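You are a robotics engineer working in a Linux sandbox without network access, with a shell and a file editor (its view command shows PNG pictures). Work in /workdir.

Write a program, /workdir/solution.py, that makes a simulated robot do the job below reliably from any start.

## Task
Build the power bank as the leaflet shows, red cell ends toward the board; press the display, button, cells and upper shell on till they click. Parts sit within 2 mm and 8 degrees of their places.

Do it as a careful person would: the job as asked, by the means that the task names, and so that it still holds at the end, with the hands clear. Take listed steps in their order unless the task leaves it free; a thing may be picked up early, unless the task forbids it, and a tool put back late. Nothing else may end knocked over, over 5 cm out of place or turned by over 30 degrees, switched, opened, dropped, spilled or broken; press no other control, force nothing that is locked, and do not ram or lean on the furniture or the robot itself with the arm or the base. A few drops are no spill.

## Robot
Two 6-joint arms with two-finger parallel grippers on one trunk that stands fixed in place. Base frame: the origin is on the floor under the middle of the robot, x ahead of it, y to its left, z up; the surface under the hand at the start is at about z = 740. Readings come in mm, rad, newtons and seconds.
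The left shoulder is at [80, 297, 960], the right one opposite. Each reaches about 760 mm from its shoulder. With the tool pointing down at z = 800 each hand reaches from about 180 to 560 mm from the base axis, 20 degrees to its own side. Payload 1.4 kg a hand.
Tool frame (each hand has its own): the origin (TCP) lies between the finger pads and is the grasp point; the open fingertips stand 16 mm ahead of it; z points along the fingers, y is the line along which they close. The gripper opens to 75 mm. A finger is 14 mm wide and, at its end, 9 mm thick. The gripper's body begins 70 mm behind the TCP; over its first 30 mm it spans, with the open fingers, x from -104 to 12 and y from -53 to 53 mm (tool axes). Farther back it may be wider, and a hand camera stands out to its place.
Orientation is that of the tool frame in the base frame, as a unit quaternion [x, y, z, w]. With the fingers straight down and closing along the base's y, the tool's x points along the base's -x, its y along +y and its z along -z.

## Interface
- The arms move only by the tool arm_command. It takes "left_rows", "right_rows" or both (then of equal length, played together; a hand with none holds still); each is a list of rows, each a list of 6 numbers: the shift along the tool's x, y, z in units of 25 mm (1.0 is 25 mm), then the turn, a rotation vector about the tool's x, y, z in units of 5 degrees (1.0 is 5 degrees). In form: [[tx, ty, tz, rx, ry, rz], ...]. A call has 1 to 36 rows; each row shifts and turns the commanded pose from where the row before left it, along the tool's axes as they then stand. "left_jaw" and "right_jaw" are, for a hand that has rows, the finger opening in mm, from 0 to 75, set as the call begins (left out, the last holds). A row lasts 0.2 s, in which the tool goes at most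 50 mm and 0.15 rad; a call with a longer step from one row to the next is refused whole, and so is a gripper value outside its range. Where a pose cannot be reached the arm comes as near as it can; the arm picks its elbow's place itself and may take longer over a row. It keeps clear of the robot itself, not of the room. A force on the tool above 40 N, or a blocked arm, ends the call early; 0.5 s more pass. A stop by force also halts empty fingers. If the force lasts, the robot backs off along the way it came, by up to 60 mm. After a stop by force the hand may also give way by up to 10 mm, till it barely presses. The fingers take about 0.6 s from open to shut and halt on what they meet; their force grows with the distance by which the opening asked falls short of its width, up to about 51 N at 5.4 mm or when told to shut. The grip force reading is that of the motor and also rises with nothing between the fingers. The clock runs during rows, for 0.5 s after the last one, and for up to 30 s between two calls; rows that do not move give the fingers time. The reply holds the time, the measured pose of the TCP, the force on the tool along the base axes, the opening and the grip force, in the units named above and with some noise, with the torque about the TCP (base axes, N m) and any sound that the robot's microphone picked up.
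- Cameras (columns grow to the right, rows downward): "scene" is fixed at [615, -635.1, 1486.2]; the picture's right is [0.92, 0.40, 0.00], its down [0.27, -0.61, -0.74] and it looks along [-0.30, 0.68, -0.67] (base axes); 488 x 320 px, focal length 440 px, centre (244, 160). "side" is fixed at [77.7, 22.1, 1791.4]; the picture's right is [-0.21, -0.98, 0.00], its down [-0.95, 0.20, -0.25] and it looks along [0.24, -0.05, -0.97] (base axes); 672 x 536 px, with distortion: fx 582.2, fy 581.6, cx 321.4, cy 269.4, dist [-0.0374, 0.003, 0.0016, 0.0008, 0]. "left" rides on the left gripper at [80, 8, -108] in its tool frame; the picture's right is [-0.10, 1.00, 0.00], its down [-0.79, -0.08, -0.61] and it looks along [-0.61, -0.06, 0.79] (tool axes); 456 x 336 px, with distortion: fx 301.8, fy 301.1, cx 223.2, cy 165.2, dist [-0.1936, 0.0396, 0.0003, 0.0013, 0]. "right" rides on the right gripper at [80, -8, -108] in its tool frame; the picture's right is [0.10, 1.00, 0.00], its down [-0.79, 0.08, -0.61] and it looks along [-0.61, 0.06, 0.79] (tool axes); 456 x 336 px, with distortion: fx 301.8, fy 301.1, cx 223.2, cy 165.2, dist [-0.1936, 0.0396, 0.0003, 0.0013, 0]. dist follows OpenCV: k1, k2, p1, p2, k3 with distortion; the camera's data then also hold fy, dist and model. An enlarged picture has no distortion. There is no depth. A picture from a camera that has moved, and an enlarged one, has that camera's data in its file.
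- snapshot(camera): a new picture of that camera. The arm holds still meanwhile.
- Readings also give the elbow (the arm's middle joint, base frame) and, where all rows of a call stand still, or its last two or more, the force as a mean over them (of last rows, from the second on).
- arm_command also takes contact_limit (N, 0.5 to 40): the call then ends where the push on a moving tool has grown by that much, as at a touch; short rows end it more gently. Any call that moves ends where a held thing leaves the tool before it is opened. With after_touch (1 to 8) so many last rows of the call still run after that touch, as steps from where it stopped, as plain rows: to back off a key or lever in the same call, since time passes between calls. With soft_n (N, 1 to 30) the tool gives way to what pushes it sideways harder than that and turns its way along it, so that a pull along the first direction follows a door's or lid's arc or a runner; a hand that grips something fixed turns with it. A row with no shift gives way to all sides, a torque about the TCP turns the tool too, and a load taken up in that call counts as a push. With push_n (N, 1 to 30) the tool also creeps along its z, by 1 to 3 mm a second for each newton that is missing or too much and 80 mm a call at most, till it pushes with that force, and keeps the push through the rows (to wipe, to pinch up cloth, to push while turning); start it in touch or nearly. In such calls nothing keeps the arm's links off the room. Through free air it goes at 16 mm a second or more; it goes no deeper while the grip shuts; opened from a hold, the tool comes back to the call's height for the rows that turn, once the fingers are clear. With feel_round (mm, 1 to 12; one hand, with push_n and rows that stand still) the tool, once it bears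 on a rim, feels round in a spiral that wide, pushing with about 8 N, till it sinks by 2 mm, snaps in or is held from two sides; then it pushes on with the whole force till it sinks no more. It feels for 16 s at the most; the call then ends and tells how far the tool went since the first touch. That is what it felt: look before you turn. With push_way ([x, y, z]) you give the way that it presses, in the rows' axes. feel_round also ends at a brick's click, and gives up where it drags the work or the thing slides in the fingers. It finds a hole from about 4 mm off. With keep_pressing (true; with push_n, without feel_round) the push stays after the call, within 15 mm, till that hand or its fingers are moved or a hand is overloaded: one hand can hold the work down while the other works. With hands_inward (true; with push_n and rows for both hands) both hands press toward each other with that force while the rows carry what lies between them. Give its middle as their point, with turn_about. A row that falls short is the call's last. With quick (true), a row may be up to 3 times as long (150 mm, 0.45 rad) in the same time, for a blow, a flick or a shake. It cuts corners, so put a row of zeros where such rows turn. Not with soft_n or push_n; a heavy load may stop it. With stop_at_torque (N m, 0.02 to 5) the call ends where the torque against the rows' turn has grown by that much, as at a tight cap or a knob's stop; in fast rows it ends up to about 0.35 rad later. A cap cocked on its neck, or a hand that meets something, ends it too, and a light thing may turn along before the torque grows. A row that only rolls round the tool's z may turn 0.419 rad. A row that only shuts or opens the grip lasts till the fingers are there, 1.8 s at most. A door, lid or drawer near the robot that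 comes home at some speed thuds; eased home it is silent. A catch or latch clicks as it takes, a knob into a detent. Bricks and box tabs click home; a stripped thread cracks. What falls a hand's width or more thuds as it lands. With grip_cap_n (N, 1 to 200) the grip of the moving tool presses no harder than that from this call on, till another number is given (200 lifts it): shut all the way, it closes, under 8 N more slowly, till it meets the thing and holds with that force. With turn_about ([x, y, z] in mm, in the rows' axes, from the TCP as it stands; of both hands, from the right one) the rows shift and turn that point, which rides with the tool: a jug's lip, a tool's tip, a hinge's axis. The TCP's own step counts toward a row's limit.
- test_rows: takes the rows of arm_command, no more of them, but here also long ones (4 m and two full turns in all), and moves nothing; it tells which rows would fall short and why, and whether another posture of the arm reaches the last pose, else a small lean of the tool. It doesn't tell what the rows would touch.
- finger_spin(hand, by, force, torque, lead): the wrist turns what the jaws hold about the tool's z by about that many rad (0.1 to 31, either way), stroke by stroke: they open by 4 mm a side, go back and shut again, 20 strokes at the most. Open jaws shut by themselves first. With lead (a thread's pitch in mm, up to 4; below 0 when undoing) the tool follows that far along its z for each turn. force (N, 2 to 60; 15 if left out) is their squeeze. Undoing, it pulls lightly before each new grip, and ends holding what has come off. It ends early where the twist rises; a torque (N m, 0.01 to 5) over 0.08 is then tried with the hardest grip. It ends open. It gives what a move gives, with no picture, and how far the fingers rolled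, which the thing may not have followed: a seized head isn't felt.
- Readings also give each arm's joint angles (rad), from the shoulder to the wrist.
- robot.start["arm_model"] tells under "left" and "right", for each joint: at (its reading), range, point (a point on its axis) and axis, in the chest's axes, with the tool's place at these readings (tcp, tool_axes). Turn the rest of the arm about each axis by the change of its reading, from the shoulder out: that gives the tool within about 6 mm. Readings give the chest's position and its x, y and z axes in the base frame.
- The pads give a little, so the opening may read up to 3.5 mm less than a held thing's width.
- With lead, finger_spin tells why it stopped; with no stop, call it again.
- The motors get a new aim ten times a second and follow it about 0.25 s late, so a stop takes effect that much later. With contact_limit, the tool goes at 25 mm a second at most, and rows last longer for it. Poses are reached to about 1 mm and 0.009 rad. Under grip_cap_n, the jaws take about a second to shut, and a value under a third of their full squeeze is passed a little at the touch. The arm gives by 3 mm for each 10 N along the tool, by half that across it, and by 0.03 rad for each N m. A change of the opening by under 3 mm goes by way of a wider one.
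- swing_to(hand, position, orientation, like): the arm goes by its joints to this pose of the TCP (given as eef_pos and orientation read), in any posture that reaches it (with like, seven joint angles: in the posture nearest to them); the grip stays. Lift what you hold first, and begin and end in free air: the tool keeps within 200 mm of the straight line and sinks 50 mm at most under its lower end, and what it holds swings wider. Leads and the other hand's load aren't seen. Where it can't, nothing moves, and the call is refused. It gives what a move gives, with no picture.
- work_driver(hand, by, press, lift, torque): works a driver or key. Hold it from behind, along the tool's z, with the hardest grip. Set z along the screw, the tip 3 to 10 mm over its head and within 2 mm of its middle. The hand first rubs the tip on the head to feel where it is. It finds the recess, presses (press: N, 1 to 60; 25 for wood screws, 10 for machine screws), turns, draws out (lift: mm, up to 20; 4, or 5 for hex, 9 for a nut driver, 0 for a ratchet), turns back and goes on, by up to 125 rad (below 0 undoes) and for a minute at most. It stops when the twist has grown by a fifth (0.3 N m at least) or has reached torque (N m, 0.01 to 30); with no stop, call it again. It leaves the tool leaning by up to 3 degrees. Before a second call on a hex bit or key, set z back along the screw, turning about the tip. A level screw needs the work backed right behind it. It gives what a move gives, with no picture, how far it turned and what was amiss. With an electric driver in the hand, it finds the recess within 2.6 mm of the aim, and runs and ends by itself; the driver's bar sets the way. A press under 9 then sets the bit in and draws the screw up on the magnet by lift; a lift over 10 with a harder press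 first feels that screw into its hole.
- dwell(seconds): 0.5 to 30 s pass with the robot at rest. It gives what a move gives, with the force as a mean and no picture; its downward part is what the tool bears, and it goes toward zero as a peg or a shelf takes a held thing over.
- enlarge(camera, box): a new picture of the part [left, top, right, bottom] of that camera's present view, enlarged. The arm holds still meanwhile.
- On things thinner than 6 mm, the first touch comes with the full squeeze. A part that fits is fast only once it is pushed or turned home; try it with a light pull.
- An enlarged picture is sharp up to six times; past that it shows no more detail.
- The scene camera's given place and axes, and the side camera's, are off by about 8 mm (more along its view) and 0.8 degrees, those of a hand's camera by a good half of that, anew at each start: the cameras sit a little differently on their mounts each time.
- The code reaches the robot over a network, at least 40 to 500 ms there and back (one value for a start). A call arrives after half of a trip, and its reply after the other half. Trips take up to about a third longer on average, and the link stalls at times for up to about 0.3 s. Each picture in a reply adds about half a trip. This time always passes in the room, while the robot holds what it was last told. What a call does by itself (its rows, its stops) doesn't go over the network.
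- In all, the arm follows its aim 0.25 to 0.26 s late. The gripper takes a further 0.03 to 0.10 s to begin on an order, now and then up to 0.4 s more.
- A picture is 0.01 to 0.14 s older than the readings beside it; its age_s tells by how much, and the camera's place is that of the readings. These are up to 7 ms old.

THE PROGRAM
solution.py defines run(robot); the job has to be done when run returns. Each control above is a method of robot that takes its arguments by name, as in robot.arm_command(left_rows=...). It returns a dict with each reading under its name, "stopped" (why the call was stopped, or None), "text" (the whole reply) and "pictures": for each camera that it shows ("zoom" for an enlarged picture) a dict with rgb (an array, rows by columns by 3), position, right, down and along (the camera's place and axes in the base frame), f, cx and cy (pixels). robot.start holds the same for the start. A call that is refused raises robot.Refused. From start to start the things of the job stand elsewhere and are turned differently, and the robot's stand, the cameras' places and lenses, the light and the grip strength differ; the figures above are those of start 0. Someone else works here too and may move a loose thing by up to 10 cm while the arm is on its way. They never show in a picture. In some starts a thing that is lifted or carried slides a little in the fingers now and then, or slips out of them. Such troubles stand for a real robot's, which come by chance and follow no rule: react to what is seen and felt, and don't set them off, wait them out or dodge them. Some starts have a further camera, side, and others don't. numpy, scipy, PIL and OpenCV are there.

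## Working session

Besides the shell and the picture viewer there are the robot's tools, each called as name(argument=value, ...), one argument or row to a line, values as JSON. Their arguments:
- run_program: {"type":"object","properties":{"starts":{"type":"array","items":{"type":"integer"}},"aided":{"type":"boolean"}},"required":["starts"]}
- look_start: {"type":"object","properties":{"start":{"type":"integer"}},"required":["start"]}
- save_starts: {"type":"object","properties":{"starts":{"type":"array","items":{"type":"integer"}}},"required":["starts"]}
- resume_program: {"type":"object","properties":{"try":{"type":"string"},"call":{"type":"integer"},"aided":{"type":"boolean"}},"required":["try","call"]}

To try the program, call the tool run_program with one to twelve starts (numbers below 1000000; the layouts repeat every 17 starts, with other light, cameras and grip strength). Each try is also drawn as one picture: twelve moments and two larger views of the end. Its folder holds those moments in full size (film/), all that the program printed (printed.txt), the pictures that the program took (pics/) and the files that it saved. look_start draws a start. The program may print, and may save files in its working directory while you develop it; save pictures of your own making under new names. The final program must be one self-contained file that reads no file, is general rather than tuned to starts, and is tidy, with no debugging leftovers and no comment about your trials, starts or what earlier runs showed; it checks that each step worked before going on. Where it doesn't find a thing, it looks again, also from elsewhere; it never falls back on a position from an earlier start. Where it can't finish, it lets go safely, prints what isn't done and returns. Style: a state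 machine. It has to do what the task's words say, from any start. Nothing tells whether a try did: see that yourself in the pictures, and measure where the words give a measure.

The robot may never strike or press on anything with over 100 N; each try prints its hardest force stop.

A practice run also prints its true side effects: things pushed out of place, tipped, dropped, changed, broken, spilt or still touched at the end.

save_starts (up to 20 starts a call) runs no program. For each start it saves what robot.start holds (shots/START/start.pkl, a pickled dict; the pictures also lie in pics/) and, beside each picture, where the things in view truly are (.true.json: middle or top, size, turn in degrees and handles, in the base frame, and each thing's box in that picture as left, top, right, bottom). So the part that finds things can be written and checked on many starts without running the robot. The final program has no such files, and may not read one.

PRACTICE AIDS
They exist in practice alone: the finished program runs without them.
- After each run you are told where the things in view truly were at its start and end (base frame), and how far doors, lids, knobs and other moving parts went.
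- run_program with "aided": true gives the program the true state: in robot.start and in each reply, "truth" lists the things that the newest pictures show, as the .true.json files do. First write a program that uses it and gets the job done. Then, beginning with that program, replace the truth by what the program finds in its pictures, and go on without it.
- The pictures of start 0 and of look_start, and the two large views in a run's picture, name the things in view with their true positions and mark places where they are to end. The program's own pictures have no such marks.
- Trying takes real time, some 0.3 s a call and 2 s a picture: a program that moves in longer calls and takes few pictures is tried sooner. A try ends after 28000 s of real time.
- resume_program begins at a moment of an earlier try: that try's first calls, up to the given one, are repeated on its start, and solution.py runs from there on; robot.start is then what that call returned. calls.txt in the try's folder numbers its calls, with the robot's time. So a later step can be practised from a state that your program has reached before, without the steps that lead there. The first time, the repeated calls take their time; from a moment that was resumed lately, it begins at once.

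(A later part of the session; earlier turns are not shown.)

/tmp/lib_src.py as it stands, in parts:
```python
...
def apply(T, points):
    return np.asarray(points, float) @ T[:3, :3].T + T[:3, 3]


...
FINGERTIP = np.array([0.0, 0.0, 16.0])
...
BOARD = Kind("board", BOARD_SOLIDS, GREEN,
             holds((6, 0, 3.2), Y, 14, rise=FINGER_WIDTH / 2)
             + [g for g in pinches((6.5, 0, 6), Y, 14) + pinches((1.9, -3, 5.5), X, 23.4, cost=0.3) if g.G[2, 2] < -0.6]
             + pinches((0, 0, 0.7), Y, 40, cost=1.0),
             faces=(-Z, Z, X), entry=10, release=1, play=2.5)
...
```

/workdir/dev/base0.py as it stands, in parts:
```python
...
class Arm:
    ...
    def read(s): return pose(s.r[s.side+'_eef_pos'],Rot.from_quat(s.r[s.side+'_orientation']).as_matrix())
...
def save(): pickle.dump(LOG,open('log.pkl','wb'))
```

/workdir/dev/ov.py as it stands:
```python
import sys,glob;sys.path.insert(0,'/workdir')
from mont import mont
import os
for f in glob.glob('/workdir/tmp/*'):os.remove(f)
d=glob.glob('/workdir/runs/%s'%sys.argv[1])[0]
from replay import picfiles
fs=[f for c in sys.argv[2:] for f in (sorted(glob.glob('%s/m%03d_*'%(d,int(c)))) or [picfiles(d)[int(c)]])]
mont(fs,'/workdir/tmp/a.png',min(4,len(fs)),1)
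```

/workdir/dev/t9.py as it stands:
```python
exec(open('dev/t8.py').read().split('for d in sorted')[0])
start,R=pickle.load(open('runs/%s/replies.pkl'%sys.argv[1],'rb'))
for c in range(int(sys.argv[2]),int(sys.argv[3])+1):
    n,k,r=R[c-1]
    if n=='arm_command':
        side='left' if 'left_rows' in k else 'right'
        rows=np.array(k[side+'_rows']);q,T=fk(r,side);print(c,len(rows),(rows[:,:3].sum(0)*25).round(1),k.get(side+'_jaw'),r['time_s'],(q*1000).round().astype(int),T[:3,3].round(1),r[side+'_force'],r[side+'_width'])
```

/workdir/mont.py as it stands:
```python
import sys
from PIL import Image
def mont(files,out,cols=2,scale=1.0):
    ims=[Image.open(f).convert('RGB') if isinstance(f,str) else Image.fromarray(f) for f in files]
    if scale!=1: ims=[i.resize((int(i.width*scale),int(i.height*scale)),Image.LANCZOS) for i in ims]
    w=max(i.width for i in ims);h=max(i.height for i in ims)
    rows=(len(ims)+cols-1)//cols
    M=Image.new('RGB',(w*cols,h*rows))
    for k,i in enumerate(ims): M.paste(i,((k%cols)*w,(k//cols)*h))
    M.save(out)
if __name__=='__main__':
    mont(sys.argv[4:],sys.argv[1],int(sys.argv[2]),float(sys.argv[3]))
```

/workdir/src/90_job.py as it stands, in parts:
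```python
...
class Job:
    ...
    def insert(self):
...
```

run_program(
  starts=[120,121,122,123,125,128,129,130,131,132,133],
)

```text
start 120: the program ran to its end; ended at 1651 s after 733 calls; force stops 0; side effects: none; picture: runs/027_start120/film.png
truly, at the start (base frame, mm): white lower shell middle [349.0, -147.0, 747.0], turned -82.0 degrees; black contact bar middle [502.0, 121.0, 751.0], turned -130.0 degrees; yellow torch module middle [544.0, 15.0, 751.0], turned -92.0 degrees; green charger board middle [604.0, -37.0, 746.0], turned -24.0 degrees; blue charge display middle [598.0, 15.0, 749.0], turned 51.0 degrees; purple cell middle [369.0, 188.0, 749.0], turned -71.0 degrees; purple cell middle [382.0, 55.0, 749.0], turned -103.0 degrees; purple cell middle [422.0, 192.0, 749.0], turned -91.0 degrees; purple cell middle [314.0, 126.0, 749.0], turned -104.0 degrees; grey upper shell middle [417.0, 357.0, 748.0], turned 21.0 degrees; leaflet middle [748.0, 58.0, 873.0], turned -90.0 degrees; red test lead middle [370.0, -410.0, 743.0]
truly, at the end (base frame, mm): white lower shell middle [344.0, -149.0, 747.0], turned -83.0 degrees; black contact bar middle [344.0, -139.0, 750.0], turned -83.0 degrees; yellow torch module middle [334.0, -63.0, 751.0], turned -83.0 degrees; green charger board middle [354.0, -224.0, 749.0], turned -83.0 degrees; blue charge display middle [346.0, -218.0, 754.0], turned 96.0 degrees; red button cap middle [366.0, -216.0, 757.0], turned -158.0 degrees; purple cell middle [359.0, -174.0, 752.0], turned -83.0 degrees; purple cell middle [328.0, -105.0, 752.0], turned -83.0 degrees; purple cell middle [337.0, -176.0, 752.0], turned -83.0 degrees; purple cell middle [350.0, -102.0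, 752.0], turned -83.0 degrees; grey upper shell middle [344.0, -149.0, 755.0], turned -83.0 degrees; red test lead middle [370.0, -410.0, 743.0]
The power bank is built.

start 121: the program ran to its end; ended at 1370 s after 612 calls; force stops 0; side effects: none; picture: runs/027_start121/film.png
truly, at the start (base frame, mm): white lower shell middle [315.0, 25.0, 747.0], turned -90.0 degrees; black contact bar middle [371.0, -212.0, 748.0], turned -145.0 degrees; yellow torch module middle [345.0, -143.0, 748.0], turned 169.0 degrees; green charger board middle [487.0, -149.0, 747.0], turned 101.0 degrees; blue charge display middle [509.0, 67.0, 750.0], turned -28.0 degrees; red button cap middle [574.0, -143.0, 748.0], turned 50.0 degrees; purple cell middle [388.0, 109.0, 752.0], turned 2.0 degrees; purple cell middle [486.0, -68.0, 752.0], turned -109.0 degrees; purple cell middle [361.0, -18.0, 749.0], turned -110.0 degrees; purple cell middle [264.0, -138.0, 749.0], turned -56.0 degrees; grey upper shell middle [284.0, 285.0, 748.0], turned -68.0 degrees; red test lead middle [320.0, -410.0, 743.0]; red banana plug middle [429.0, -442.0, 745.0], turned -90.0 degrees; red banana plug middle [429.0, -378.0, 745.0], turned -90.0 degrees; black banana plug middle [430.0, -508.0, 745.0], turned -90.0 degrees
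truly, at the end (base frame, mm): white lower shell middle [313.0, 20.0, 747.0], turned -90.0 degrees; black contact bar middle [313.0, 30.0, 750.0], turned -90.0 degrees; yellow torch module middle [314.0, 106.0, 751.0], turned -90.0 degrees; green charger board middle [313.0, -56.0, 749.0], turned -89.0 degrees; blue charge display middle [306.0, -49.0, 754.0], turned -88.0 degrees; red button cap middle [326.0, -49.0, 757.0], turned 130.0 degrees; purple cell middle [302.0, 65.0, 752.0], turned -90.0 degrees; purple cell middle [325.0, 65.0, 752.0], turned -90.0 degrees; purple cell middle [324.0, -7.0, 752.0], turned -90.0 degrees; purple cell middle [302.0, -7.0, 752.0], turned -90.0 degrees; grey upper shell middle [313.0, 20.0, 755.0], turned -90.0 degrees; red test lead middle [320.0, -410.0, 743.0]; red banana plug middle [429.0, -378.0, 745.0], turned -90.0 degrees
The power bank is built.

start 122: the program ran to its end; ended at 1522 s after 589 calls; force stops 0; side effects: none; picture: runs/027_start122/film.png
truly, at the start (base frame, mm): white lower shell middle [306.0, 31.0, 747.0], turned 90.0 degrees; black contact bar middle [278.0, -243.0, 748.0], turned -81.0 degrees; yellow torch module middle [456.0, -237.0, 748.0], turned -101.0 degrees; green charger board middle [243.0, 76.0, 744.0], turned -87.0 degrees; blue charge display middle [273.0, -109.0, 747.0], turned -74.0 degrees; red button cap middle [391.0, -38.0, 751.0], turned -22.0 degrees; purple cell middle [247.0, 182.0, 749.0], turned 37.0 degrees; purple cell middle [447.0, 66.0, 752.0], turned -70.0 degrees; purple cell middle [465.0, -42.0, 752.0], turned 19.0 degrees; purple cell middle [536.0, 234.0, 752.0], turned 93.0 degrees; grey upper shell middle [331.0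, 304.0, 748.0], turned 93.0 degrees; red banana plug middle [430.0, -378.0, 745.0], turned -90.0 degrees; red test lead middle [320.0, -410.0, 743.0]; red banana plug middle [430.0, -442.0, 745.0], turned -90.0 degrees; leaflet middle [706.0, 81.0, 873.0], turned -86.0 degrees
truly, at the end (base frame, mm): white lower shell middle [311.0, 23.0, 747.0], turned 90.0 degrees; black contact bar middle [312.0, 14.0, 750.0], turned 91.0 degrees; yellow torch module middle [312.0, -63.0, 751.0], turned 90.0 degrees; green charger board middle [312.0, 100.0, 749.0], turned 90.0 degrees; blue charge display middle [319.0, 92.0, 754.0], turned -89.0 degrees; red button cap middle [299.0, 92.0, 757.0], turned -77.0 degrees; purple cell middle [300.0, 50.0, 752.0], turned 90.0 degrees; purple cell middle [322.0, 50.0, 752.0], turned 90.0 degrees; purple cell middle [323.0, -22.0, 752.0], turned 90.0 degrees; grey upper shell middle [311.0, 23.0, 755.0], turned 90.0 degrees; red test lead middle [320.0, -410.0, 743.0]; red banana plug middle [430.0, -378.0, 745.0], turned -90.0 degrees
The power bank is built.

start 123: the program ran to its end; ended at 1460 s after 628 calls; force stops 0; side effects: none; picture: runs/027_start123/film.png
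truly, at the start (base frame, mm): white lower shell middle [429.0, 41.0, 747.0], turned -131.0 degrees; black contact bar middle [477.0, -11.0, 751.0], turned 106.0 degrees; yellow torch module middle [300.0, -179.0, 748.0], turned 48.0 degrees; green charger board middle [458.0, -85.0, 747.0], turned -76.0 degrees; blue charge display middle [649.0, -68.0, 747.0], turned 169.0 degrees; red button cap middle [360.0, -63.0, 748.0], turned 35.0 degrees; purple cell middle [503.0, 203.0, 749.0], turned 100.0 degrees; purple cell middle [700.0, 50.0, 752.0], turned 52.0 degrees; purple cell middle [589.0, -96.0, 752.0], turned -108.0 degrees; purple cell middle [273.0, -24.0, 749.0], turned 87.0 degrees; grey upper shell middle [657.0, 209.0, 748.0], turned 147.0 degrees; red banana plug middle [213.0, -323.0, 745.0], turned -135.0 degrees; red test lead middle [113.0, -269.0, 743.0]; red banana plug middle [168.0, -369.0, 745.0], turned -135.0 degrees; leaflet middle [721.0, -208.0, 873.0], turned -129.0 degrees
truly, at the end (base frame, mm): white lower shell middle [433.0, 44.0, 747.0], turned -133.0 degrees; black contact bar middle [440.0, 51.0, 750.0], turned 46.0 degrees; yellow torch module middle [492.0, 106.0, 751.0], turned -133.0 degrees; green charger board middle [380.0, -11.0, 749.0], turned -133.0 degrees; blue charge display middle [380.0, -1.0, 754.0], turned -135.0 degrees; red button cap middle [395.0, -15.0, 757.0], turned -89.0 degrees; purple cell middle [472.0, 69.0, 752.0], turned -133.0 degrees; purple cell middle [735.0, 60.0, 751.0], turned 52.0 degrees; purple cell middle [407.0, 32.0, 752.0], turned -133.0 degrees; purple cell middle [456.0, 85.0, 752.0], turned -133.0 degrees; grey upper shell middle [657.0, 209.0, 748.0], turned 147.0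 degrees; red banana plug middle [213.0, -323.0, 745.0], turned -135.0 degrees; red banana plug middle [168.0, -369.0, 745.0], turned -135.0 degrees; red test lead middle [113.0, -269.0, 743.0]
Not done, as the cell is out of reach. Still to be fitted: cell, upper shell.

start 125: the program ran to its end; ended at 2274 s after 828 calls; force stops 0; side effects: none; picture: runs/027_start125/film.png
truly, at the start (base frame, mm): white lower shell middle [436.0, 67.0, 747.0], turned 90.0 degrees; black contact bar middle [701.0, 23.0, 750.0], turned -71.0 degrees; yellow torch module middle [703.0, 143.0, 748.0], turned -48.0 degrees; green charger board middle [524.0, -189.0, 744.0], turned 149.0 degrees; blue charge display middle [498.0, -98.0, 747.0], turned 129.0 degrees; red button cap middle [604.0, 210.0, 751.0], turned 13.0 degrees; purple cell middle [478.0, 252.0, 749.0], turned -17.0 degrees; purple cell middle [638.0, -42.0, 752.0], turned -57.0 degrees; purple cell middle [670.0, 230.0, 752.0], turned -51.0 degrees; purple cell middle [522.0, 68.0, 751.0], turned 47.0 degrees; grey upper shell middle [513.0, 384.0, 748.0], turned 34.0 degrees; red test lead middle [470.0, -360.0, 743.0]; red banana plug middle [580.0, -392.0, 745.0], turned -90.0 degrees; black banana plug middle [580.0, -458.0, 745.0], turned -90.0 degrees; red banana plug middle [580.0, -328.0, 745.0], turned -90.0 degrees
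truly, at the end (base frame, mm): white lower shell middle [436.0, 67.0, 747.0], turned 89.0 degrees; black contact bar middle [436.0, 57.0, 750.0], turned -91.0 degrees; yellow torch module middle [435.0, -18.0, 751.0], turned 90.0 degrees; green charger board middle [438.0, 143.0, 749.0], turned 89.0 degrees; blue charge display middle [445.0, 136.0, 754.0], turned -90.0 degrees; red button cap middle [425.0, 136.0, 757.0], turned -57.0 degrees; purple cell middle [446.0, 21.0, 752.0], turned 89.0 degrees; purple cell middle [447.0, 93.0, 752.0], turned 89.0 degrees; purple cell middle [425.0, 94.0, 752.0], turned 89.0 degrees; purple cell middle [424.0, 22.0, 752.0], turned 89.0 degrees; grey upper shell middle [436.0, 67.0, 755.0], turned 89.0 degrees; red test lead middle [470.0, -360.0, 743.0]
Interrupted: the left arm was stopped: stopped in row 11 (left hand): the held thing left the tool; the commanded pose is now the measured one
The power bank is built.

start 128: the program ran to its end; ended at 1394 s after 626 calls; force stops 0; side effects: none; picture: runs/027_start128/film.png
truly, at the start (base frame, mm): white lower shell middle [300.0, 45.0, 747.0], turned 121.0 degrees; black contact bar middle [502.0, -288.0, 748.0], turned -160.0 degrees; yellow torch module middle [498.0, 103.0, 751.0], turned -92.0 degrees; green charger board middle [446.0, -47.0, 747.0], turned -14.0 degrees; blue charge display middle [511.0, 207.0, 750.0], turned -73.0 degrees; red button cap middle [424.0, -312.0, 748.0], turned -39.0 degrees; purple cell middle [449.0, -118.0, 752.0], turned 21.0 degrees; purple cell middle [483.0, 49.0, 752.0], turned 68.0 degrees; purple cell middle [239.0, 251.0, 749.0], turned -140.0 degrees; purple cell middle [473.0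, 144.0, 752.0], turned 32.0 degrees; grey upper shell middle [337.0, 312.0, 748.0], turned -89.0 degrees; red test lead middle [320.0, -410.0, 743.0]; red banana plug middle [429.0, -378.0, 745.0], turned -90.0 degrees; red banana plug middle [429.0, -442.0, 745.0], turned -90.0 degrees; black banana plug middle [430.0, -508.0, 745.0], turned -90.0 degrees
truly, at the end (base frame, mm): white lower shell middle [308.0, 51.0, 747.0], turned 117.0 degrees; black contact bar middle [312.0, 42.0, 750.0], turned -63.0 degrees; yellow torch module middle [346.0, -25.0, 751.0], turned 117.0 degrees; green charger board middle [273.0, 119.0, 749.0], turned 117.0 degrees; blue charge display middle [283.0, 116.0, 754.0], turned -63.0 degrees; red button cap middle [265.0, 107.0, 757.0], turned -50.0 degrees; purple cell middle [338.0, 16.0, 752.0], turned 117.0 degrees; purple cell middle [286.0, 70.0, 752.0], turned 117.0 degrees; purple cell middle [306.0, 80.0, 752.0], turned 117.0 degrees; purple cell middle [318.0, 6.0, 752.0], turned 117.0 degrees; grey upper shell middle [308.0, 51.0, 755.0], turned 117.0 degrees; red test lead middle [320.0, -410.0, 743.0]; red banana plug middle [429.0, -378.0, 745.0], turned -90.0 degrees
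The power bank is built.

start 129: the program ran to its end; ended at 1094 s after 487 calls; force stops 0; side effects: none; picture: runs/027_start129/film.png
truly, at the start (base frame, mm): white lower shell middle [339.0, -6.0, 747.0], turned -1.0 degrees; black contact bar middle [548.0, 92.0, 751.0], turned -178.0 degrees; yellow torch module middle [405.0, 158.0, 748.0], turned -10.0 degrees; green charger board middle [322.0, 67.0, 744.0], turned 76.0 degrees; blue charge display middle [349.0, -78.0, 747.0], turned -58.0 degrees; red button cap middle [513.0, 39.0, 751.0], turned -163.0 degrees; purple cell middle [290.0, 291.0, 749.0], turned -73.0 degrees; purple cell middle [463.0, 313.0, 749.0], turned -28.0 degrees; purple cell middle [333.0, 171.0, 749.0], turned -75.0 degrees; purple cell middle [447.0, -182.0, 752.0], turned -6.0 degrees; grey upper shell middle [353.0, 340.0, 748.0], turned 88.0 degrees
truly, at the end (base frame, mm): white lower shell middle [344.0, -9.0, 747.0], turned 0.0 degrees; black contact bar middle [334.0, -10.0, 750.0], turned 0.0 degrees; yellow torch module middle [258.0, -10.0, 751.0], turned 0.0 degrees; green charger board middle [420.0, -10.0, 749.0], turned 0.0 degrees; blue charge display middle [413.0, -17.0, 754.0], turned 0.0 degrees; red button cap middle [413.0, 3.0, 757.0], turned -108.0 degrees; purple cell middle [298.0, -21.0, 752.0], turned 0.0 degrees; purple cell middle [298.0, 2.0, 752.0], turned 0.0 degrees; purple cell middle [370.0, 2.0, 752.0], turned 0.0 degrees; purple cell middle [370.0, -20.0, 752.0], turned 0.0 degrees; grey upper shell middle [344.0, -9.0, 755.0], turned 0.0 degrees
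The power bank is built.

start 130: the program ran to its end; ended at 1928 s after 855 calls; force stops 0; side effects: none; picture: runs/027_start130/film.png
truly, at the start (base frame, mm): white lower shell middle [434.0, 11.0, 747.0], turned -134.0 degrees; black contact bar middle [678.0, -113.0, 748.0], turned -10.0 degrees; yellow torch module middle [323.0, -88.0, 748.0], turned 55.0 degrees; green charger board middle [553.0, -222.0, 746.0], turned 104.0 degrees; blue charge display middle [478.0, -77.0, 750.0], turned -40.0 degrees; red button cap middle [598.0, -81.0, 751.0], turned 119.0 degrees; purple cell middle [615.0, -146.0, 752.0], turned -145.0 degrees; purple cell middle [385.0, -291.0, 752.0], turned -174.0 degrees; purple cell middle [556.0, 125.0, 749.0], turned -134.0 degrees; purple cell middle [465.0, -207.0, 752.0], turned 53.0 degrees; grey upper shell middle [508.0, 187.0, 748.0], turned -133.0 degrees; red banana plug middle [213.0, -394.0, 745.0], turned -135.0 degrees; red banana plug middle [168.0, -440.0, 745.0], turned -135.0 degrees; red test lead middle [113.0, -340.0, 743.0]; wiring chart middle [292.0, -802.0, 873.0], turned -135.0 degrees
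truly, at the end (base frame, mm): white lower shell middle [441.0, 11.0, 747.0], turned -135.0 degrees; black contact bar middle [448.0, 17.0, 750.0], turned -134.0 degrees; yellow torch module middle [502.0, 71.0, 751.0], turned -135.0 degrees; green charger board middle [388.0, -43.0, 749.0], turned -134.0 degrees; blue charge display middle [388.0, -33.0, 754.0], turned -134.0 degrees; red button cap middle [402.0, -47.0, 757.0], turned 155.0 degrees; purple cell middle [415.0, 0.0, 752.0], turned -135.0 degrees; purple cell middle [481.0, 35.0, 752.0], turned -135.0 degrees; purple cell middle [431.0, -16.0, 752.0], turned -135.0 degrees; purple cell middle [465.0, 51.0, 752.0], turned -135.0 degrees; grey upper shell middle [441.0, 11.0, 755.0], turned -135.0 degrees; red banana plug middle [213.0, -394.0, 745.0], turned -135.0 degrees
The power bank is built.

start 131: the program ran to its end; ended at 1454 s after 664 calls; force stops 0; side effects: none; picture: runs/027_start131/film.png
truly, at the start (base frame, mm): white lower shell middle [295.0, -72.0, 747.0], turned -94.0 degrees; black contact bar middle [446.0, 87.0, 748.0], turned 125.0 degrees; yellow torch module middle [493.0, 111.0, 748.0], turned 20.0 degrees; green charger board middle [317.0, -236.0, 744.0], turned -103.0 degrees; blue charge display middle [394.0, -320.0, 747.0], turned -167.0 degrees; red button cap middle [593.0, 26.0, 751.0], turned 90.0 degrees; purple cell middle [499.0, -112.0, 752.0], turned 122.0 degrees; purple cell middle [600.0, -71.0, 752.0], turned -11.0 degrees; purple cell middle [492.0, 211.0, 749.0], turned 13.0 degrees; purple cell middle [566.0, -147.0, 749.0], turned 49.0 degrees; grey upper shell middle [614.0, 190.0, 748.0], turned -143.0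 degrees; red banana plug middle [213.0, -323.0, 745.0], turned -135.0 degrees; red test lead middle [113.0, -269.0, 743.0]; red banana plug middle [168.0, -369.0, 745.0], turned -135.0 degrees
truly, at the end (base frame, mm): white lower shell middle [290.0, -67.0, 747.0], turned -92.0 degrees; black contact bar middle [290.0, -57.0, 750.0], turned 88.0 degrees; yellow torch module middle [293.0, 18.0, 751.0], turned -92.0 degrees; blue charge display middle [279.0, -135.0, 754.0], turned 88.0 degrees; red button cap middle [299.0, -136.0, 757.0], turned 17.0 degrees; purple cell middle [303.0, -22.0, 752.0], turned -92.0 degrees; purple cell middle [278.0, -93.0, 752.0], turned -92.0 degrees; purple cell middle [281.0, -21.0, 752.0], turned -92.0 degrees; purple cell middle [300.0, -94.0, 752.0], turned -92.0 degrees; grey upper shell middle [290.0, -67.0, 755.0], turned -92.0 degrees; red banana plug middle [213.0, -323.0, 745.0], turned -135.0 degrees; red banana plug middle [168.0, -369.0, 745.0], turned -135.0 degrees
Interrupted: the left arm was stopped: stopped in row 19 (left hand): the held thing left the tool; the commanded pose is now the measured one
The power bank is built.

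start 132: the program ran to its end; ended at 1838 s after 622 calls; force stops 0; side effects: none; picture: runs/027_start132/film.png
truly, at the start (base frame, mm): white lower shell middle [328.0, -134.0, 747.0], turned -136.0 degrees; black contact bar middle [263.0, -94.0, 748.0], turned 160.0 degrees; yellow torch module middle [478.0, -199.0, 751.0], turned 49.0 degrees; green charger board middle [225.0, -345.0, 744.0], turned -104.0 degrees; blue charge display middle [450.0, -160.0, 750.0], turned -73.0 degrees; red button cap middle [589.0, -104.0, 751.0], turned 24.0 degrees; purple cell middle [508.0, -27.0, 751.0], turned 172.0 degrees; purple cell middle [202.0, -213.0, 749.0], turned -127.0 degrees; purple cell middle [383.0, 34.0, 749.0], turned 139.0 degrees; purple cell middle [288.0, -220.0, 749.0], turned 44.0 degrees; grey upper shell middle [581.0, 121.0, 748.0], turned 14.0 degrees; leaflet middle [593.0, -398.0, 873.0], turned -150.0 degrees; red banana plug middle [142.0, -465.0, 745.0], turned -135.0 degrees; red test lead middle [42.0, -410.0, 743.0]; red banana plug middle [97.0, -510.0, 745.0], turned -135.0 degrees
truly, at the end (base frame, mm): white lower shell middle [326.0, -135.0, 747.0], turned -136.0 degrees; black contact bar middle [333.0, -128.0, 750.0], turned -136.0 degrees; yellow torch module middle [387.0, -76.0, 751.0], turned -136.0 degrees; green charger board middle [297.0, -56.0, 744.0], turned 122.0 degrees; blue charge display middle [450.0, -160.0, 750.0], turned -73.0 degrees; red button cap middle [589.0, -104.0, 751.0], turned 24.0 degrees; purple cell middle [508.0, -27.0, 751.0], turned 172.0 degrees; purple cell middle [202.0, -213.0, 749.0], turned -127.0 degrees; purple cell middle [161.0, 99.0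, 55.0], turned -50.0 degrees; purple cell middle [287.0, -219.0, 749.0], turned 44.0 degrees; grey upper shell middle [581.0, 121.0, 748.0], turned 14.0 degrees; leaflet middle [593.0, -398.0, 873.0], turned -150.0 degrees
Interrupted: the right arm was stopped: stopped in row 6 (right hand): the held thing left the tool; the commanded pose is now the measured one
Interrupted: the right arm was stopped: stopped in row 14 (right hand): the held thing left the tool; the commanded pose is now the measured one
Not done, as the board did not go in. Still to be fitted: board, display, button, cell, cell, cell, cell, upper shell.

start 133: the program ran to its end; ended at 1215 s after 528 calls; force stops 0; side effects: none; picture: runs/027_start133/film.png
truly, at the start (base frame, mm): white lower shell middle [277.0, 0.0, 747.0], turned -75.0 degrees; black contact bar middle [464.0, -266.0, 748.0], turned 173.0 degrees; yellow torch module middle [327.0, -134.0, 748.0], turned -68.0 degrees; green charger board middle [457.0, -31.0, 747.0], turned -139.0 degrees; blue charge display middle [324.0, -251.0, 747.0], turned 149.0 degrees; red button cap middle [470.0, 275.0, 748.0], turned -52.0 degrees; purple cell middle [511.0, 177.0, 752.0], turned 91.0 degrees; purple cell middle [462.0, -115.0, 752.0], turned 168.0 degrees; purple cell middle [535.0, 235.0, 752.0], turned -2.0 degrees; purple cell middle [414.0, 327.0, 749.0], turned 106.0 degrees; grey upper shell middle [306.0, 238.0, 748.0], turned 67.0 degrees; red banana plug middle [429.0, -378.0, 745.0], turned -90.0 degrees; red test lead middle [320.0, -410.0, 743.0]; leaflet middle [691.0, 32.0, 873.0], turned -90.0 degrees
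truly, at the end (base frame, mm): white lower shell middle [266.0, -5.0, 747.0], turned -75.0 degrees; black contact bar middle [264.0, 4.0, 750.0], turned -74.0 degrees; yellow torch module middle [244.0, 78.0, 751.0], turned -75.0 degrees; green charger board middle [285.0, -80.0, 749.0], turned -75.0 degrees; blue charge display middle [277.0, -74.0, 754.0], turned 105.0 degrees; red button cap middle [296.0, -69.0, 757.0], turned -116.0 degrees; purple cell middle [244.0, 36.0, 752.0], turned -75.0 degrees; purple cell middle [263.0, -34.0, 752.0], turned -75.0 degrees; purple cell middle [284.0, -28.0, 752.0], turned -75.0 degrees; purple cell middle [266.0, 41.0, 752.0], turned -75.0 degrees; grey upper shell middle [266.0, -5.0, 755.0], turned -75.0 degrees; red test lead middle [320.0, -410.0, 743.0]; red banana plug middle [429.0, -378.0, 745.0], turned -90.0 degrees
The power bank is built.
```

```bash
cd /workdir; python3 dev/s.py 027_start132 | cut -c1-220
```

```text
== 027_start132 , as the board did not go in. Still to be fitted: board, display, button, cell, cell, cell, cell, upper shell.
138 torc R0 2: a1 g(-0,-1,0) a4 D1(-0.3,-1.5) I=0.71 
170 cont R0 2: a3 g(-3,-1,0) a10 D5(-2.0,-0.4) a6 D-0(-0.5,-1.6) I=0.33 
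229 boar R31~ 14: a2 g(-0,-1,-3) <stopped in row 6 (right hand): the held thing left the tool;> 
257 boar R31~ 14: a3 g(2,-0,-2) <stopped in row 14 (right hand): the held thing left the tool> 
286 boar Rr~ 32: a3 g(0,2,0) aside 
319 boar R65~ 25: 
322 boar L56~ 30: a2 g(-1,0,2) aside 
352 boar L65~ 27: 
355 boar L58~ 33: a2 g(1,2,1) aside 
383 boar L65~ 27: ?boa 
388 boar L65~ 30: ?boa 
393 boar L58~ 35: a2 g(-1,-1,0) ?boa aside 
417 boar R65~ 31: a3 g(-16,1,-1) 
434 boar L62~ 28: ?boa 
441 boar R67~ 28: a1 g(-13,1,-0) 
454 boar L62~ 30: a1 ?boa 
463 boar R65~ 30: a4 g(-16,-0,4) 
483 boar L59~ 30: a3 g(0,-1,-0) aside 
513 boar R65~ 24: ?boa 
520 boar L67~ 26: a2 g(-0,-2,-0) ?boa ?boa <None ['heard: thud']> ?boa aside 
549 boar L62~ 25: a1 ?boa 
556 boar R65~ 26: a3 g(0,-1,0) ?boa ?boa aside 
587 boar L58~ 32: a3 g(-0,0,-0) aside
```

View /workdir/runs/027_start132/film.png

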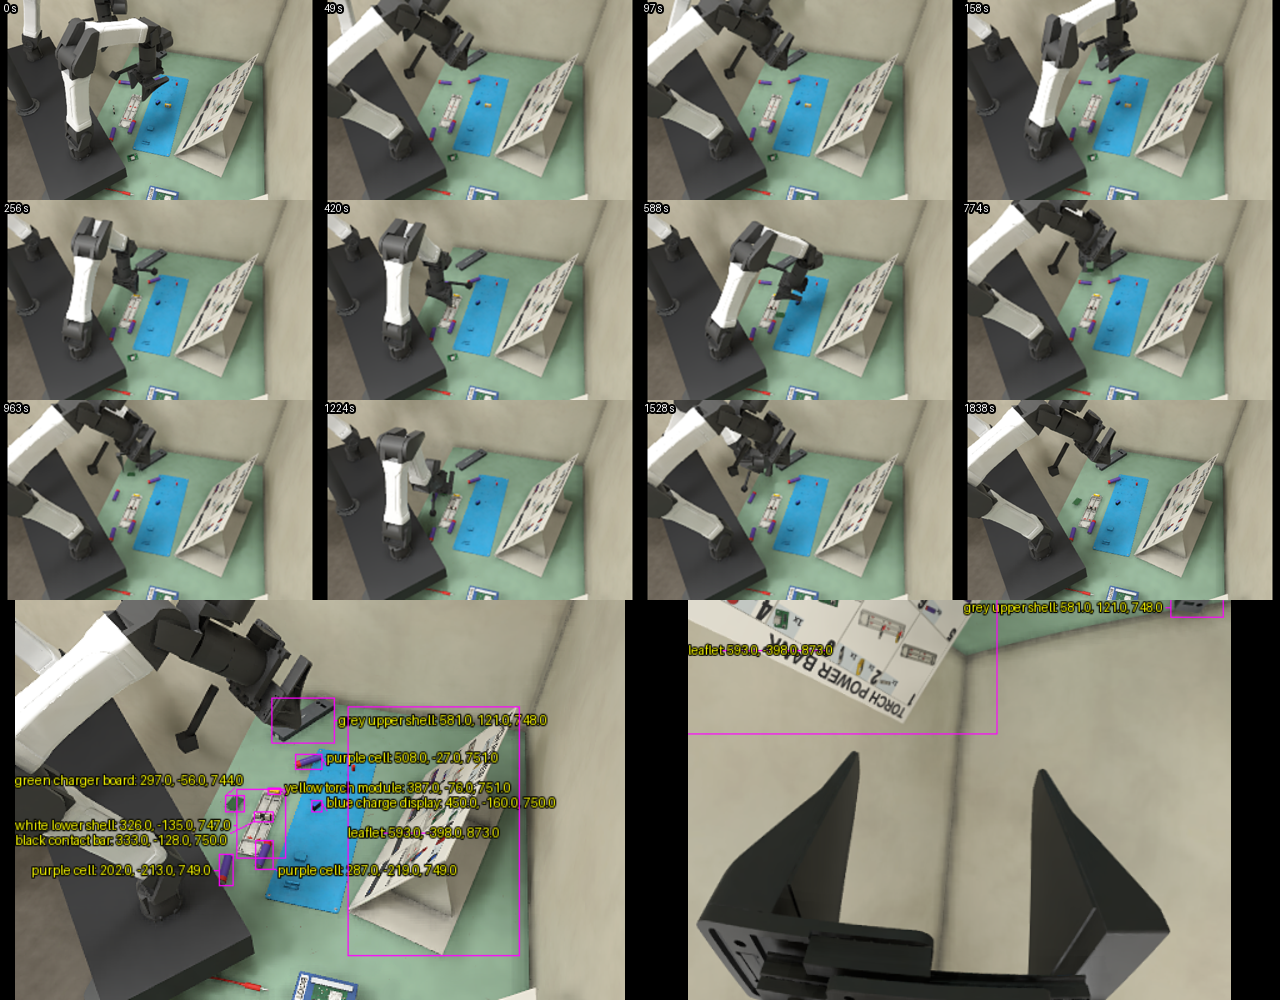

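```bash
cd /workdir; awk '$1>=225 && $1<=395' runs/027_start132/notes.txt | grep -v "  see" | cut -c1-150 | head -110
```

```text
225 down -0.43 [-0.5 -1.6 1.1 | -0.1 -0.2 0.1] 0.60 False
229 INSPECT contact bar 0.33 [-0.0 0.2 -0.2 | 0.5 0.7 0.0] False
229 MOVE board right 31 False 13.89
233   rec board True 0.52 0.89 186 1.00 [209.1, -349.9, 744.8] [-0.0, -0.0, -1.0]
235 align 0 5.56 [1.1 5.1 2.6 | -0.1 -0.0 -0.1]
237 align 1 1.05 [0.8 0.1 0.4 | 0.1 0.6 -0.2]
242 at grip [-0.3 -1.0 -2.9 | 0.0 1.1 0.0]
243 width 22.20
244 REPLY stopped in row 6 (right hand): the held thing left the tool; the commanded pose is now the measured one ['stopped in row 6 (right hand): the
251   rec board False 0.42 0.88 165 1.00 [208.5, -340.8, 747.5] [-0.0, -0.0, -1.0]
251   rec board* False 0.42 0.90 165 1.00 [208.5, -340.8, 747.5] [-0.0, -0.0, -1.0]
252   rec board False 0.40 0.88 154 1.00 [208.3, -340.6, 747.3] [-0.0, -0.0, -1.0]
252   rec board* False 0.40 0.89 156 1.00 [208.3, -340.6, 747.4] [-0.0, -0.0, -1.0]
257   rec board True 0.89 0.98 182 1.00 [209.5, -341.3, 748.1] [-0.0, -0.0, -1.0]
257 MOVE board right 31 False 14.30
260   rec board False 0.40 0.87 192 1.00 [209.2, -340.0, 745.1] [-0.0, -0.0, -1.0]
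260   rec board* False 0.40 0.88 195 1.00 [209.2, -339.9, 745.0] [-0.0, -0.0, -1.0]
262 align 0 3.95 [-2.3 -2.2 -3.1 | -0.1 0.3 -0.1]
264 align 1 1.81 [1.7 0.1 0.4 | 0.0 0.5 0.0]
266 align 2 1.66 [0.7 0.5 1.9 | -0.1 0.5 0.3]
271 at grip [1.5 -0.1 -2.0 | 0.0 0.6 0.2]
272 width 22.20
275 in hand [-0.0, -0.1, 3.7] [-0.5, 2.9, 0.3] 
277 REPLY stopped in row 14 (right hand): the held thing left the tool; the commanded pose is now the measured one ['stopped in row 14 (right hand): t
286   rec board True 0.86 0.99 101 1.00 [338.0, -184.0, 744.2] [0.0, 0.0, 1.0]
286 MOVE board right r False 31.95
289   rec board True 0.85 0.90 104 1.00 [338.0, -183.9, 745.3] [0.0, 0.0, 1.0]
291 align 0 1.53 [-0.4 -1.5 -0.4 | 0.2 -0.2 0.2]
293 align 1 3.10 [0.7 -2.8 -1.1 | 0.2 0.0 -0.2]
295 align 2 1.46 [0.8 1.3 0.4 | -0.1 0.1 -0.1]
299 at grip [0.3 1.5 0.3 | -0.4 0.0 0.1]
301 width 26.30
303 in hand [-0.1, 0.5, -0.8] [0.1, 0.2, -1.5] 
306 in hand [-0.1, 0.6, -0.8] [0.1, 0.2, -1.5] 
319   rec board True 0.58 0.88 103 1.00 [429.4, -37.1, 744.1] [0.0, 0.0, 1.0]
319   rec board* True 0.62 0.82 101 1.00 [428.5, -38.6, 744.2] [0.0, 0.0, 1.0]
319 set aside True [2.3 -6.9 -0.0 | 0.1 -0.1 -0.3]
319 MOVE board right 65 False 25.18
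322   rec board True 0.70 0.86 133 1.00 [428.4, -37.4, 744.3] [0.0, 0.0, 1.0]
322   rec board* True 0.70 0.86 133 1.00 [428.4, -37.4, 744.3] [0.0, 0.0, 1.0]
322 MOVE board left 56 False 30.27
327   rec board True 0.92 0.96 145 1.00 [435.5, -40.3, 746.8] [0.0, 0.0, 1.0]
329 align 0 1.70 [-1.1 0.5 1.8 | -0.1 -0.3 -0.1]
331 align 1 0.69 [0.9 0.5 1.9 | -0.4 0.1 0.1]
335 at grip [-1.2 0.1 1.6 | -0.3 -0.2 -0.0]
336 width 38.80
339 in hand [-0.9, -0.0, 1.7] [0.2, 0.2, -0.1] 
342 in hand [-1.1, -0.0, 0.1] [0.3, -2.6, 0.0] 
352   rec board True 0.93 0.97 151 1.00 [431.7, 68.6, 744.6] [0.0, 0.0, 1.0]
352 set aside True [-0.1 -2.2 -0.1 | -0.1 0.1 0.1]
352 MOVE board left 65 False 26.79
355   rec board True 0.52 0.88 117 1.00 [431.9, 70.2, 744.3] [0.0, 0.0, 1.0]
355   rec board* False 0.37 0.90 147 1.00 [431.8, 70.1, 744.3] [0.0, 0.0, 1.0]
355 MOVE board left 58 False 32.79
358   rec board True 0.81 0.96 128 1.00 [431.2, 69.6, 744.4] [0.0, 0.0, 1.0]
360 align 0 1.55 [1.5 0.7 0.9 | 0.3 -0.2 -0.1]
362 align 1 1.07 [-0.7 0.7 -0.7 | -0.1 -0.1 -0.0]
365 at grip [1.0 2.2 1.2 | -0.6 -0.1 -0.3]
366 width 39.20
368 in hand [-0.0, -0.0, 1.0] [0.1, 0.3, 0.1] 
371 in hand [-0.1, -0.0, 1.2] [0.2, 0.3, 0.1] 
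383   rec board True 0.94 1.00 148 1.00 [435.5, 67.5, 744.6] [0.0, 0.0, 1.0]
383 set aside True [-0.8 -6.1 -0.0 | -0.0 0.1 0.2]
383 MOVE board left 65 False 26.79
386   rec board True 0.48 0.85 128 1.00 [435.5, 69.1, 744.3] [0.0, 0.0, 1.0]
386   rec board* True 0.48 0.85 128 1.00 [435.5, 69.1, 744.3] [0.0, 0.0, 1.0]
388 UNSEEN board 0.50 84 [2.1 -0.5 -0.6 | 0.0 0.2 0.2]
388 MOVE board left 65 False 29.80
391   rec board False 0.36 0.87 124 1.00 [435.1, 68.9, 744.2] [0.0, 0.0, 1.0]
391   rec board* False 0.36 0.87 124 1.00 [435.1, 68.9, 744.2] [0.0, 0.0, 1.0]
393 UNSEEN board 0.49 84 [1.1 -0.4 -0.5 | -0.0 0.1 -0.0]
393 MOVE board left 58 False 34.81
```

```bash
cd /workdir/dev; ls ../runs/027_start132/m*boa* | sed 's/.*\/m//;s/_.*//' | tr '\n' ' '; python3 - <<'EOF'
exec(open('lib.py').read())
for k,g in enumerate(BOARD.grasps):
    if k in (0,2,4,31,56,58,59,62,65,67): print(k,apply(g.G,FINGERTIP).round(1),'close',g.G[:3,1].round(2),'way',g.G[:3,2].round(2),g.width,g.cost)
EOF
```

```text
013 015 016 017 018 048 049 050 052 053 079 080 081 082 083 084 095 096 097 098 099 112 233 235 237 251 251 252 252 257 260 260 260 262 264 266 275 286 289 291 293 295 303 306 319 322 322 327 329 331 339 342 352 355 355 355 358 360 362 368 371 383 386 388 391 391 391 393 396 398 400 406 410 417 417 422 424 426 428 439 439 439 441 446 446 446 448 459 459 459 461 463 468 470 472 474 476 488 490 492 494 501 504 513 518 520 526 526 526 528 530 536 537 541 549 549 552 554 556 561 561 561 563 565 567 573 576 577 587 587 587 592 594 596 598 603 606 620 0 [6.  0.  3.2] close [0. 1. 0.] way [ 0.  0. -1.] 14 0.0
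2 [6.  0.  4.9] close [0. 1. 0.] way [ 0.24  0.   -0.97] 14 2.443460952792061
4 [6.  0.  6.3] close [0. 1. 0.] way [ 0.44  0.   -0.9 ] 14 4.537856055185257
31 [ 1.9 -4.5  2.9] close [-1.  0.  0.] way [ 0.   -0.5  -0.87] 23.4 0.3
56 [-0.8  0.   3.6] close [0. 1. 0.] way [-0.26  0.    0.97] 40 1.0
58 [-0.   0.   3.7] close [0. 1. 0.] way [-0.  0.  1.] 40 1.0
59 [-0.   0.   3.7] close [ 0. -1.  0.] way [-0.  0.  1.] 40 1.0
62 [1.5 0.  3.3] close [0. 1. 0.] way [0.5  0.   0.87] 40 1.0
65 [2.1 0.  2.8] close [ 0. -1.  0.] way [0.71 0.   0.71] 40 1.0
67 [2.6 0.  2.2] close [ 0. -1.  0.] way [0.87 0.   0.5 ] 40 1.0
```

```bash
cd /workdir/dev; python3 ov.py 027_start132 237 275 286 322 327 339 358 368 393 422 428 446 && python3 - <<'EOF'
from PIL import Image
im=Image.open('/workdir/tmp/a.png');print(im.size);im.resize((im.width*3//4,im.height*3//4)).save('/workdir/tmp/a.png')
EOF
```

```text
(1824, 1336)
```

View /workdir/tmp/a.png

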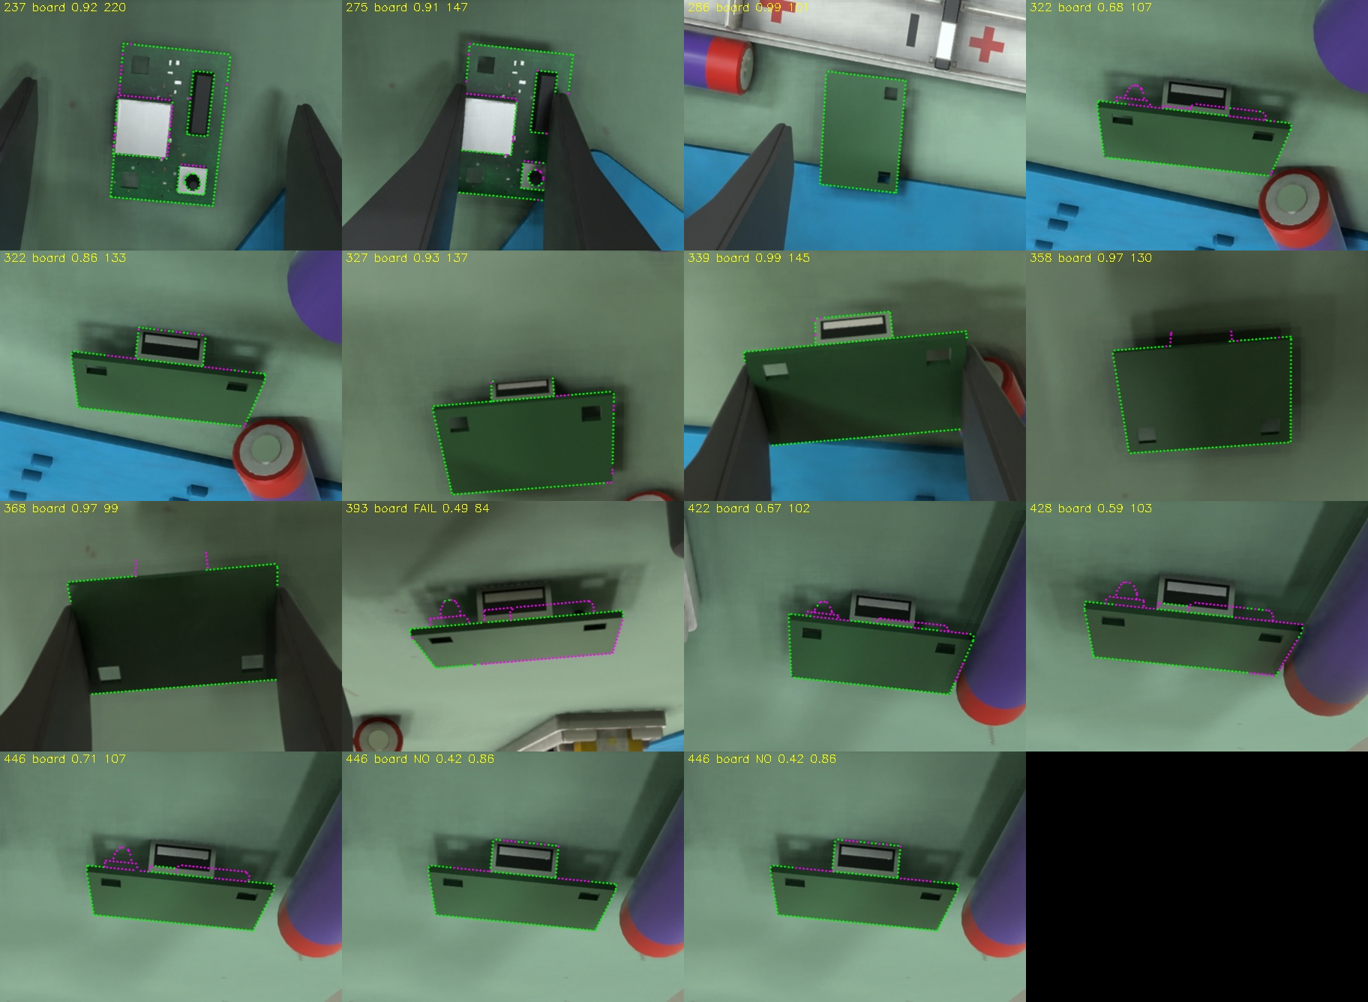

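```bash
cd /workdir; ls runs/027_start132/film; awk 'NR>=330 && NR<=420 && NR%6==0' runs/027_start132/calls.txt | cut -c1-80; awk '$1>=393 && $1<=422' runs/027_start132/notes.txt | grep -v "  see" | cut -c1-150; grep THING runs/027_start132/notes.txt | cut -c1-70; cat dev/snap.py dev/p2.py
```

```text
00_0s.png
01_49s.png
02_97s.png
03_158s.png
04_256s.png
05_420s.png
06_588s.png
07_774s.png
08_963s.png
09_1224s.png
10_1528s.png
11_1838s.png
330 746.4 s arm_command
336 757.2 s arm_command
342 774.4 s enlarge
348 791.5 s arm_command
354 822.1 s arm_command
360 853.9 s enlarge
366 868.9 s arm_command
372 891.9 s arm_command
378 904.1 s arm_command
384 927.0 s test_rows
390 965.8 s arm_command
396 1000.2 s enlarge
402 1019.1 s arm_command
408 1040.5 s arm_command
414 1058.9 s arm_command
420 1090.6 s test_rows
393 UNSEEN board 0.49 84 [1.1 -0.4 -0.5 | -0.0 0.1 -0.0]
393 MOVE board left 58 False 34.81
396   rec board True 0.93 1.00 149 1.00 [434.9, 67.8, 744.7] [0.0, 0.0, 1.0]
398 align 0 2.40 [-2.3 -0.5 3.3 | -0.2 -0.2 -0.3]
400 align 1 0.76 [-0.6 -0.3 -0.4 | 0.2 -0.3 -0.1]
403 at grip [-0.8 -1.3 0.0 | 0.3 -0.2 -0.1]
404 width 39.10
406 in hand [-0.6, -0.0, -0.6] [-0.3, 0.5, 0.1] 
410 in hand [-0.6, -0.0, -0.6] [-0.3, 0.6, 0.1] 
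417 UNSEEN board 0.11 15 [-4.4 4.4 -1.4 | -0.1 -0.1 2.3]
417   rec board True 0.76 0.90 117 1.00 [341.4, -31.3, 743.7] [0.0, 0.0, 1.0]
417   rec board* True 0.76 0.80 120 1.00 [342.5, -28.4, 747.6] [0.0, 0.0, 1.0]
417 set aside True [-7.3 22.1 0.0 | 0.0 -0.0 15.3]
417 MOVE board right 65 False 30.66
422   rec board True 0.64 0.79 118 1.00 [338.5, -29.3, 744.5] [0.0, 0.0, 1.0]
422   rec board* True 0.64 0.79 118 1.00 [338.5, -29.3, 744.5] [0.0, 0.0, 1.0]
135 THING lower shell [322.4, -133.4, 747.7] -136.22 [-0.0, -0.0, -1.0
135 THING upper shell [581.9, 123.1, 747.4] 13.31 [-0.0, -0.0, -1.0]
135 THING board [216.1, -344.2, 744.1] -104.80 [-0.0, -0.0, -1.0]
135 THING torch [473.7, -201.1, 750.9] 48.21 [-0.0, -0.0, -1.0]
135 THING cell [380.9, 36.3, 748.9] 138.44 [-0.0, -0.0, -1.0]
135 THING cell [507.7, -26.3, 749.9] 171.19 [-0.0, -0.0, -1.0]
135 THING cell [194.8, -212.3, 749.1] -128.03 [-0.0, -0.0, -1.0]
135 THING cell [280.8, -219.8, 748.9] 43.69 [-0.0, -0.0, -1.0]
135 THING display [446.6, -161.5, 749.2] -73.90 [-0.0, -0.0, -1.0]
135 THING contact bar [257.8, -92.8, 748.1] 159.68 [-0.0, -0.0, -1.0]
135 THING button [588.3, -105.8, 750.7] -5.75 [-0.0, -0.0, -1.0]
"""snap.py RUN [upto]: replays a run and pickles the state (room, things, arms) to /workdir/snaps/RUN_upto.pkl; load(name) rebuilds a Job in the present source."""
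import sys,pickle,os,types
sys.path.insert(0,'/workdir/dev')
import numpy as np
def save(run,upto=None):
    from replay import replay
    G=replay('/workdir/runs/'+run,upto);job=G['DEV']['job'];w=job.world
    S=dict(run=run,room={k:getattr(job.room,k) for k in('bench','ground','inside')},nodes=[n.value for n in w.belief.nodes],cov=w.belief.cov,
           things=[(t.known,None if t.carrier is None else 'shell' if t.carrier is w.shell else t.carrier.side) for t in w.things],
           seated={k:w.things.index(t) for k,t in w.seated.items()},arms=[dict(joints=a.joints,command=a.command,trim=a.trim,balance=a.balance,width=a.width) for a in w.arms],
           start=job.robot.start)
    os.makedirs('/workdir/snaps',exist_ok=True);pickle.dump(S,open('/workdir/snaps/%s_%s.pkl'%(run,upto or 'end'),'wb'))
def load(name,G):
    S=pickle.load(open('/workdir/snaps/%s.pkl'%name,'rb'))
    job=G['Job'](types.SimpleNamespace(start=S['start'],Refused=Exception));w=job.world
    for k,v in S['room'].items(): setattr(job.room,k,v)
    job.room.drawn=True
    for n,v in zip(w.belief.nodes,S['nodes']): n.value=v
    w.belief.cov=S['cov']
    for t,(known,c) in zip(w.things,S['things']): t.known=known;t.carrier={None:None,'shell':w.shell,'left':w.arms[0],'right':w.arms[1]}[c]
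    for k,i in S['seated'].items(): w.seated[k]=w.things[i]
    for a,d in zip(w.arms,S['arms']): a.__dict__.update(d)
    return job
if __name__=='__main__': save(sys.argv[1],int(sys.argv[2]) if len(sys.argv)>2 else None)
exec(open('/workdir/dev/lib.py').read())
import snap
def show(job,m):
    H=workable((m.origin@m.grasp.G)[None],m.grasp.width,m.thing.points()[:,2].min())[0][0]
    return '%-12s %s %s direct %d rough %d fits %d w %.0f c %.1f lean %.0f cost %.1f joints %s'%(m.thing.kind.name,m.thing.middle()[:2].round(),m.arm.side[0],m.direct,m.grasp.rough,m.grasp.fits,m.grasp.width,m.grasp.cost,math.atan2(-H[2,0],-H[2,2])/DEG,m.cost,joints_for(H,m.arm.sign).round(2)[[2,3,5]])
if __name__=='__main__':
  for name in sys.argv[1:]:
    job=snap.load(name,globals());pl=job.planner;n=len(job.seated);print(name,'shell cost',pl.shell_costs(job.shell.pose()[None],STEPS[n:]))
    t0=time.time();print(show(job,pl.plan([job.shell],STEPS[n:])),'%.1fs'%(time.time()-t0))
    cells=job.world.loose(CELL)
    for k in range(n,10):
        kind=STEPS[k][0];t=cells.pop() if kind is CELL else job.world.loose(kind)[0]
        if t.known and (t.middle()[0]>640 or len(sys.argv)<3): t0=time.time();print(show(job,pl.plan([t],STEPS[k:])),'%.1fs'%(time.time()-t0))
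```

```bash
cd /workdir; rm -f tmp/*; python3 - <<'EOF'
import sys;sys.path.insert(0,'/workdir')
from mont import mont
from PIL import Image
import numpy as np
d='runs/027_start132/film/'
ims=[np.array(Image.open(d+f).convert('RGB')) for f in ('06_588s.png','07_774s.png','08_963s.png','09_1224s.png')]
print(ims[0].shape)
h,w=ims[0].shape[:2]
mont([i[int(h*.15):int(h*.75),int(w*.22):int(w*.62)] for i in ims],'tmp/a.png',4,1.7*488/w)
EOF
cd dev; python3 t9.py 027_start132 340 395 | cut -c1-150 | awk 'NR%2==0' | head -24
```

```text
(400, 640, 3)Traceback (most recent call last):
  File "/workdir/dev/t9.py", line 1, in <module>
    exec(open('dev/t8.py').read().split('for d in sorted')[0])
         ~~~~^^^^^^^^^^^^^
FileNotFoundError: [Errno 2] No such file or directory: 'dev/t8.py'
```

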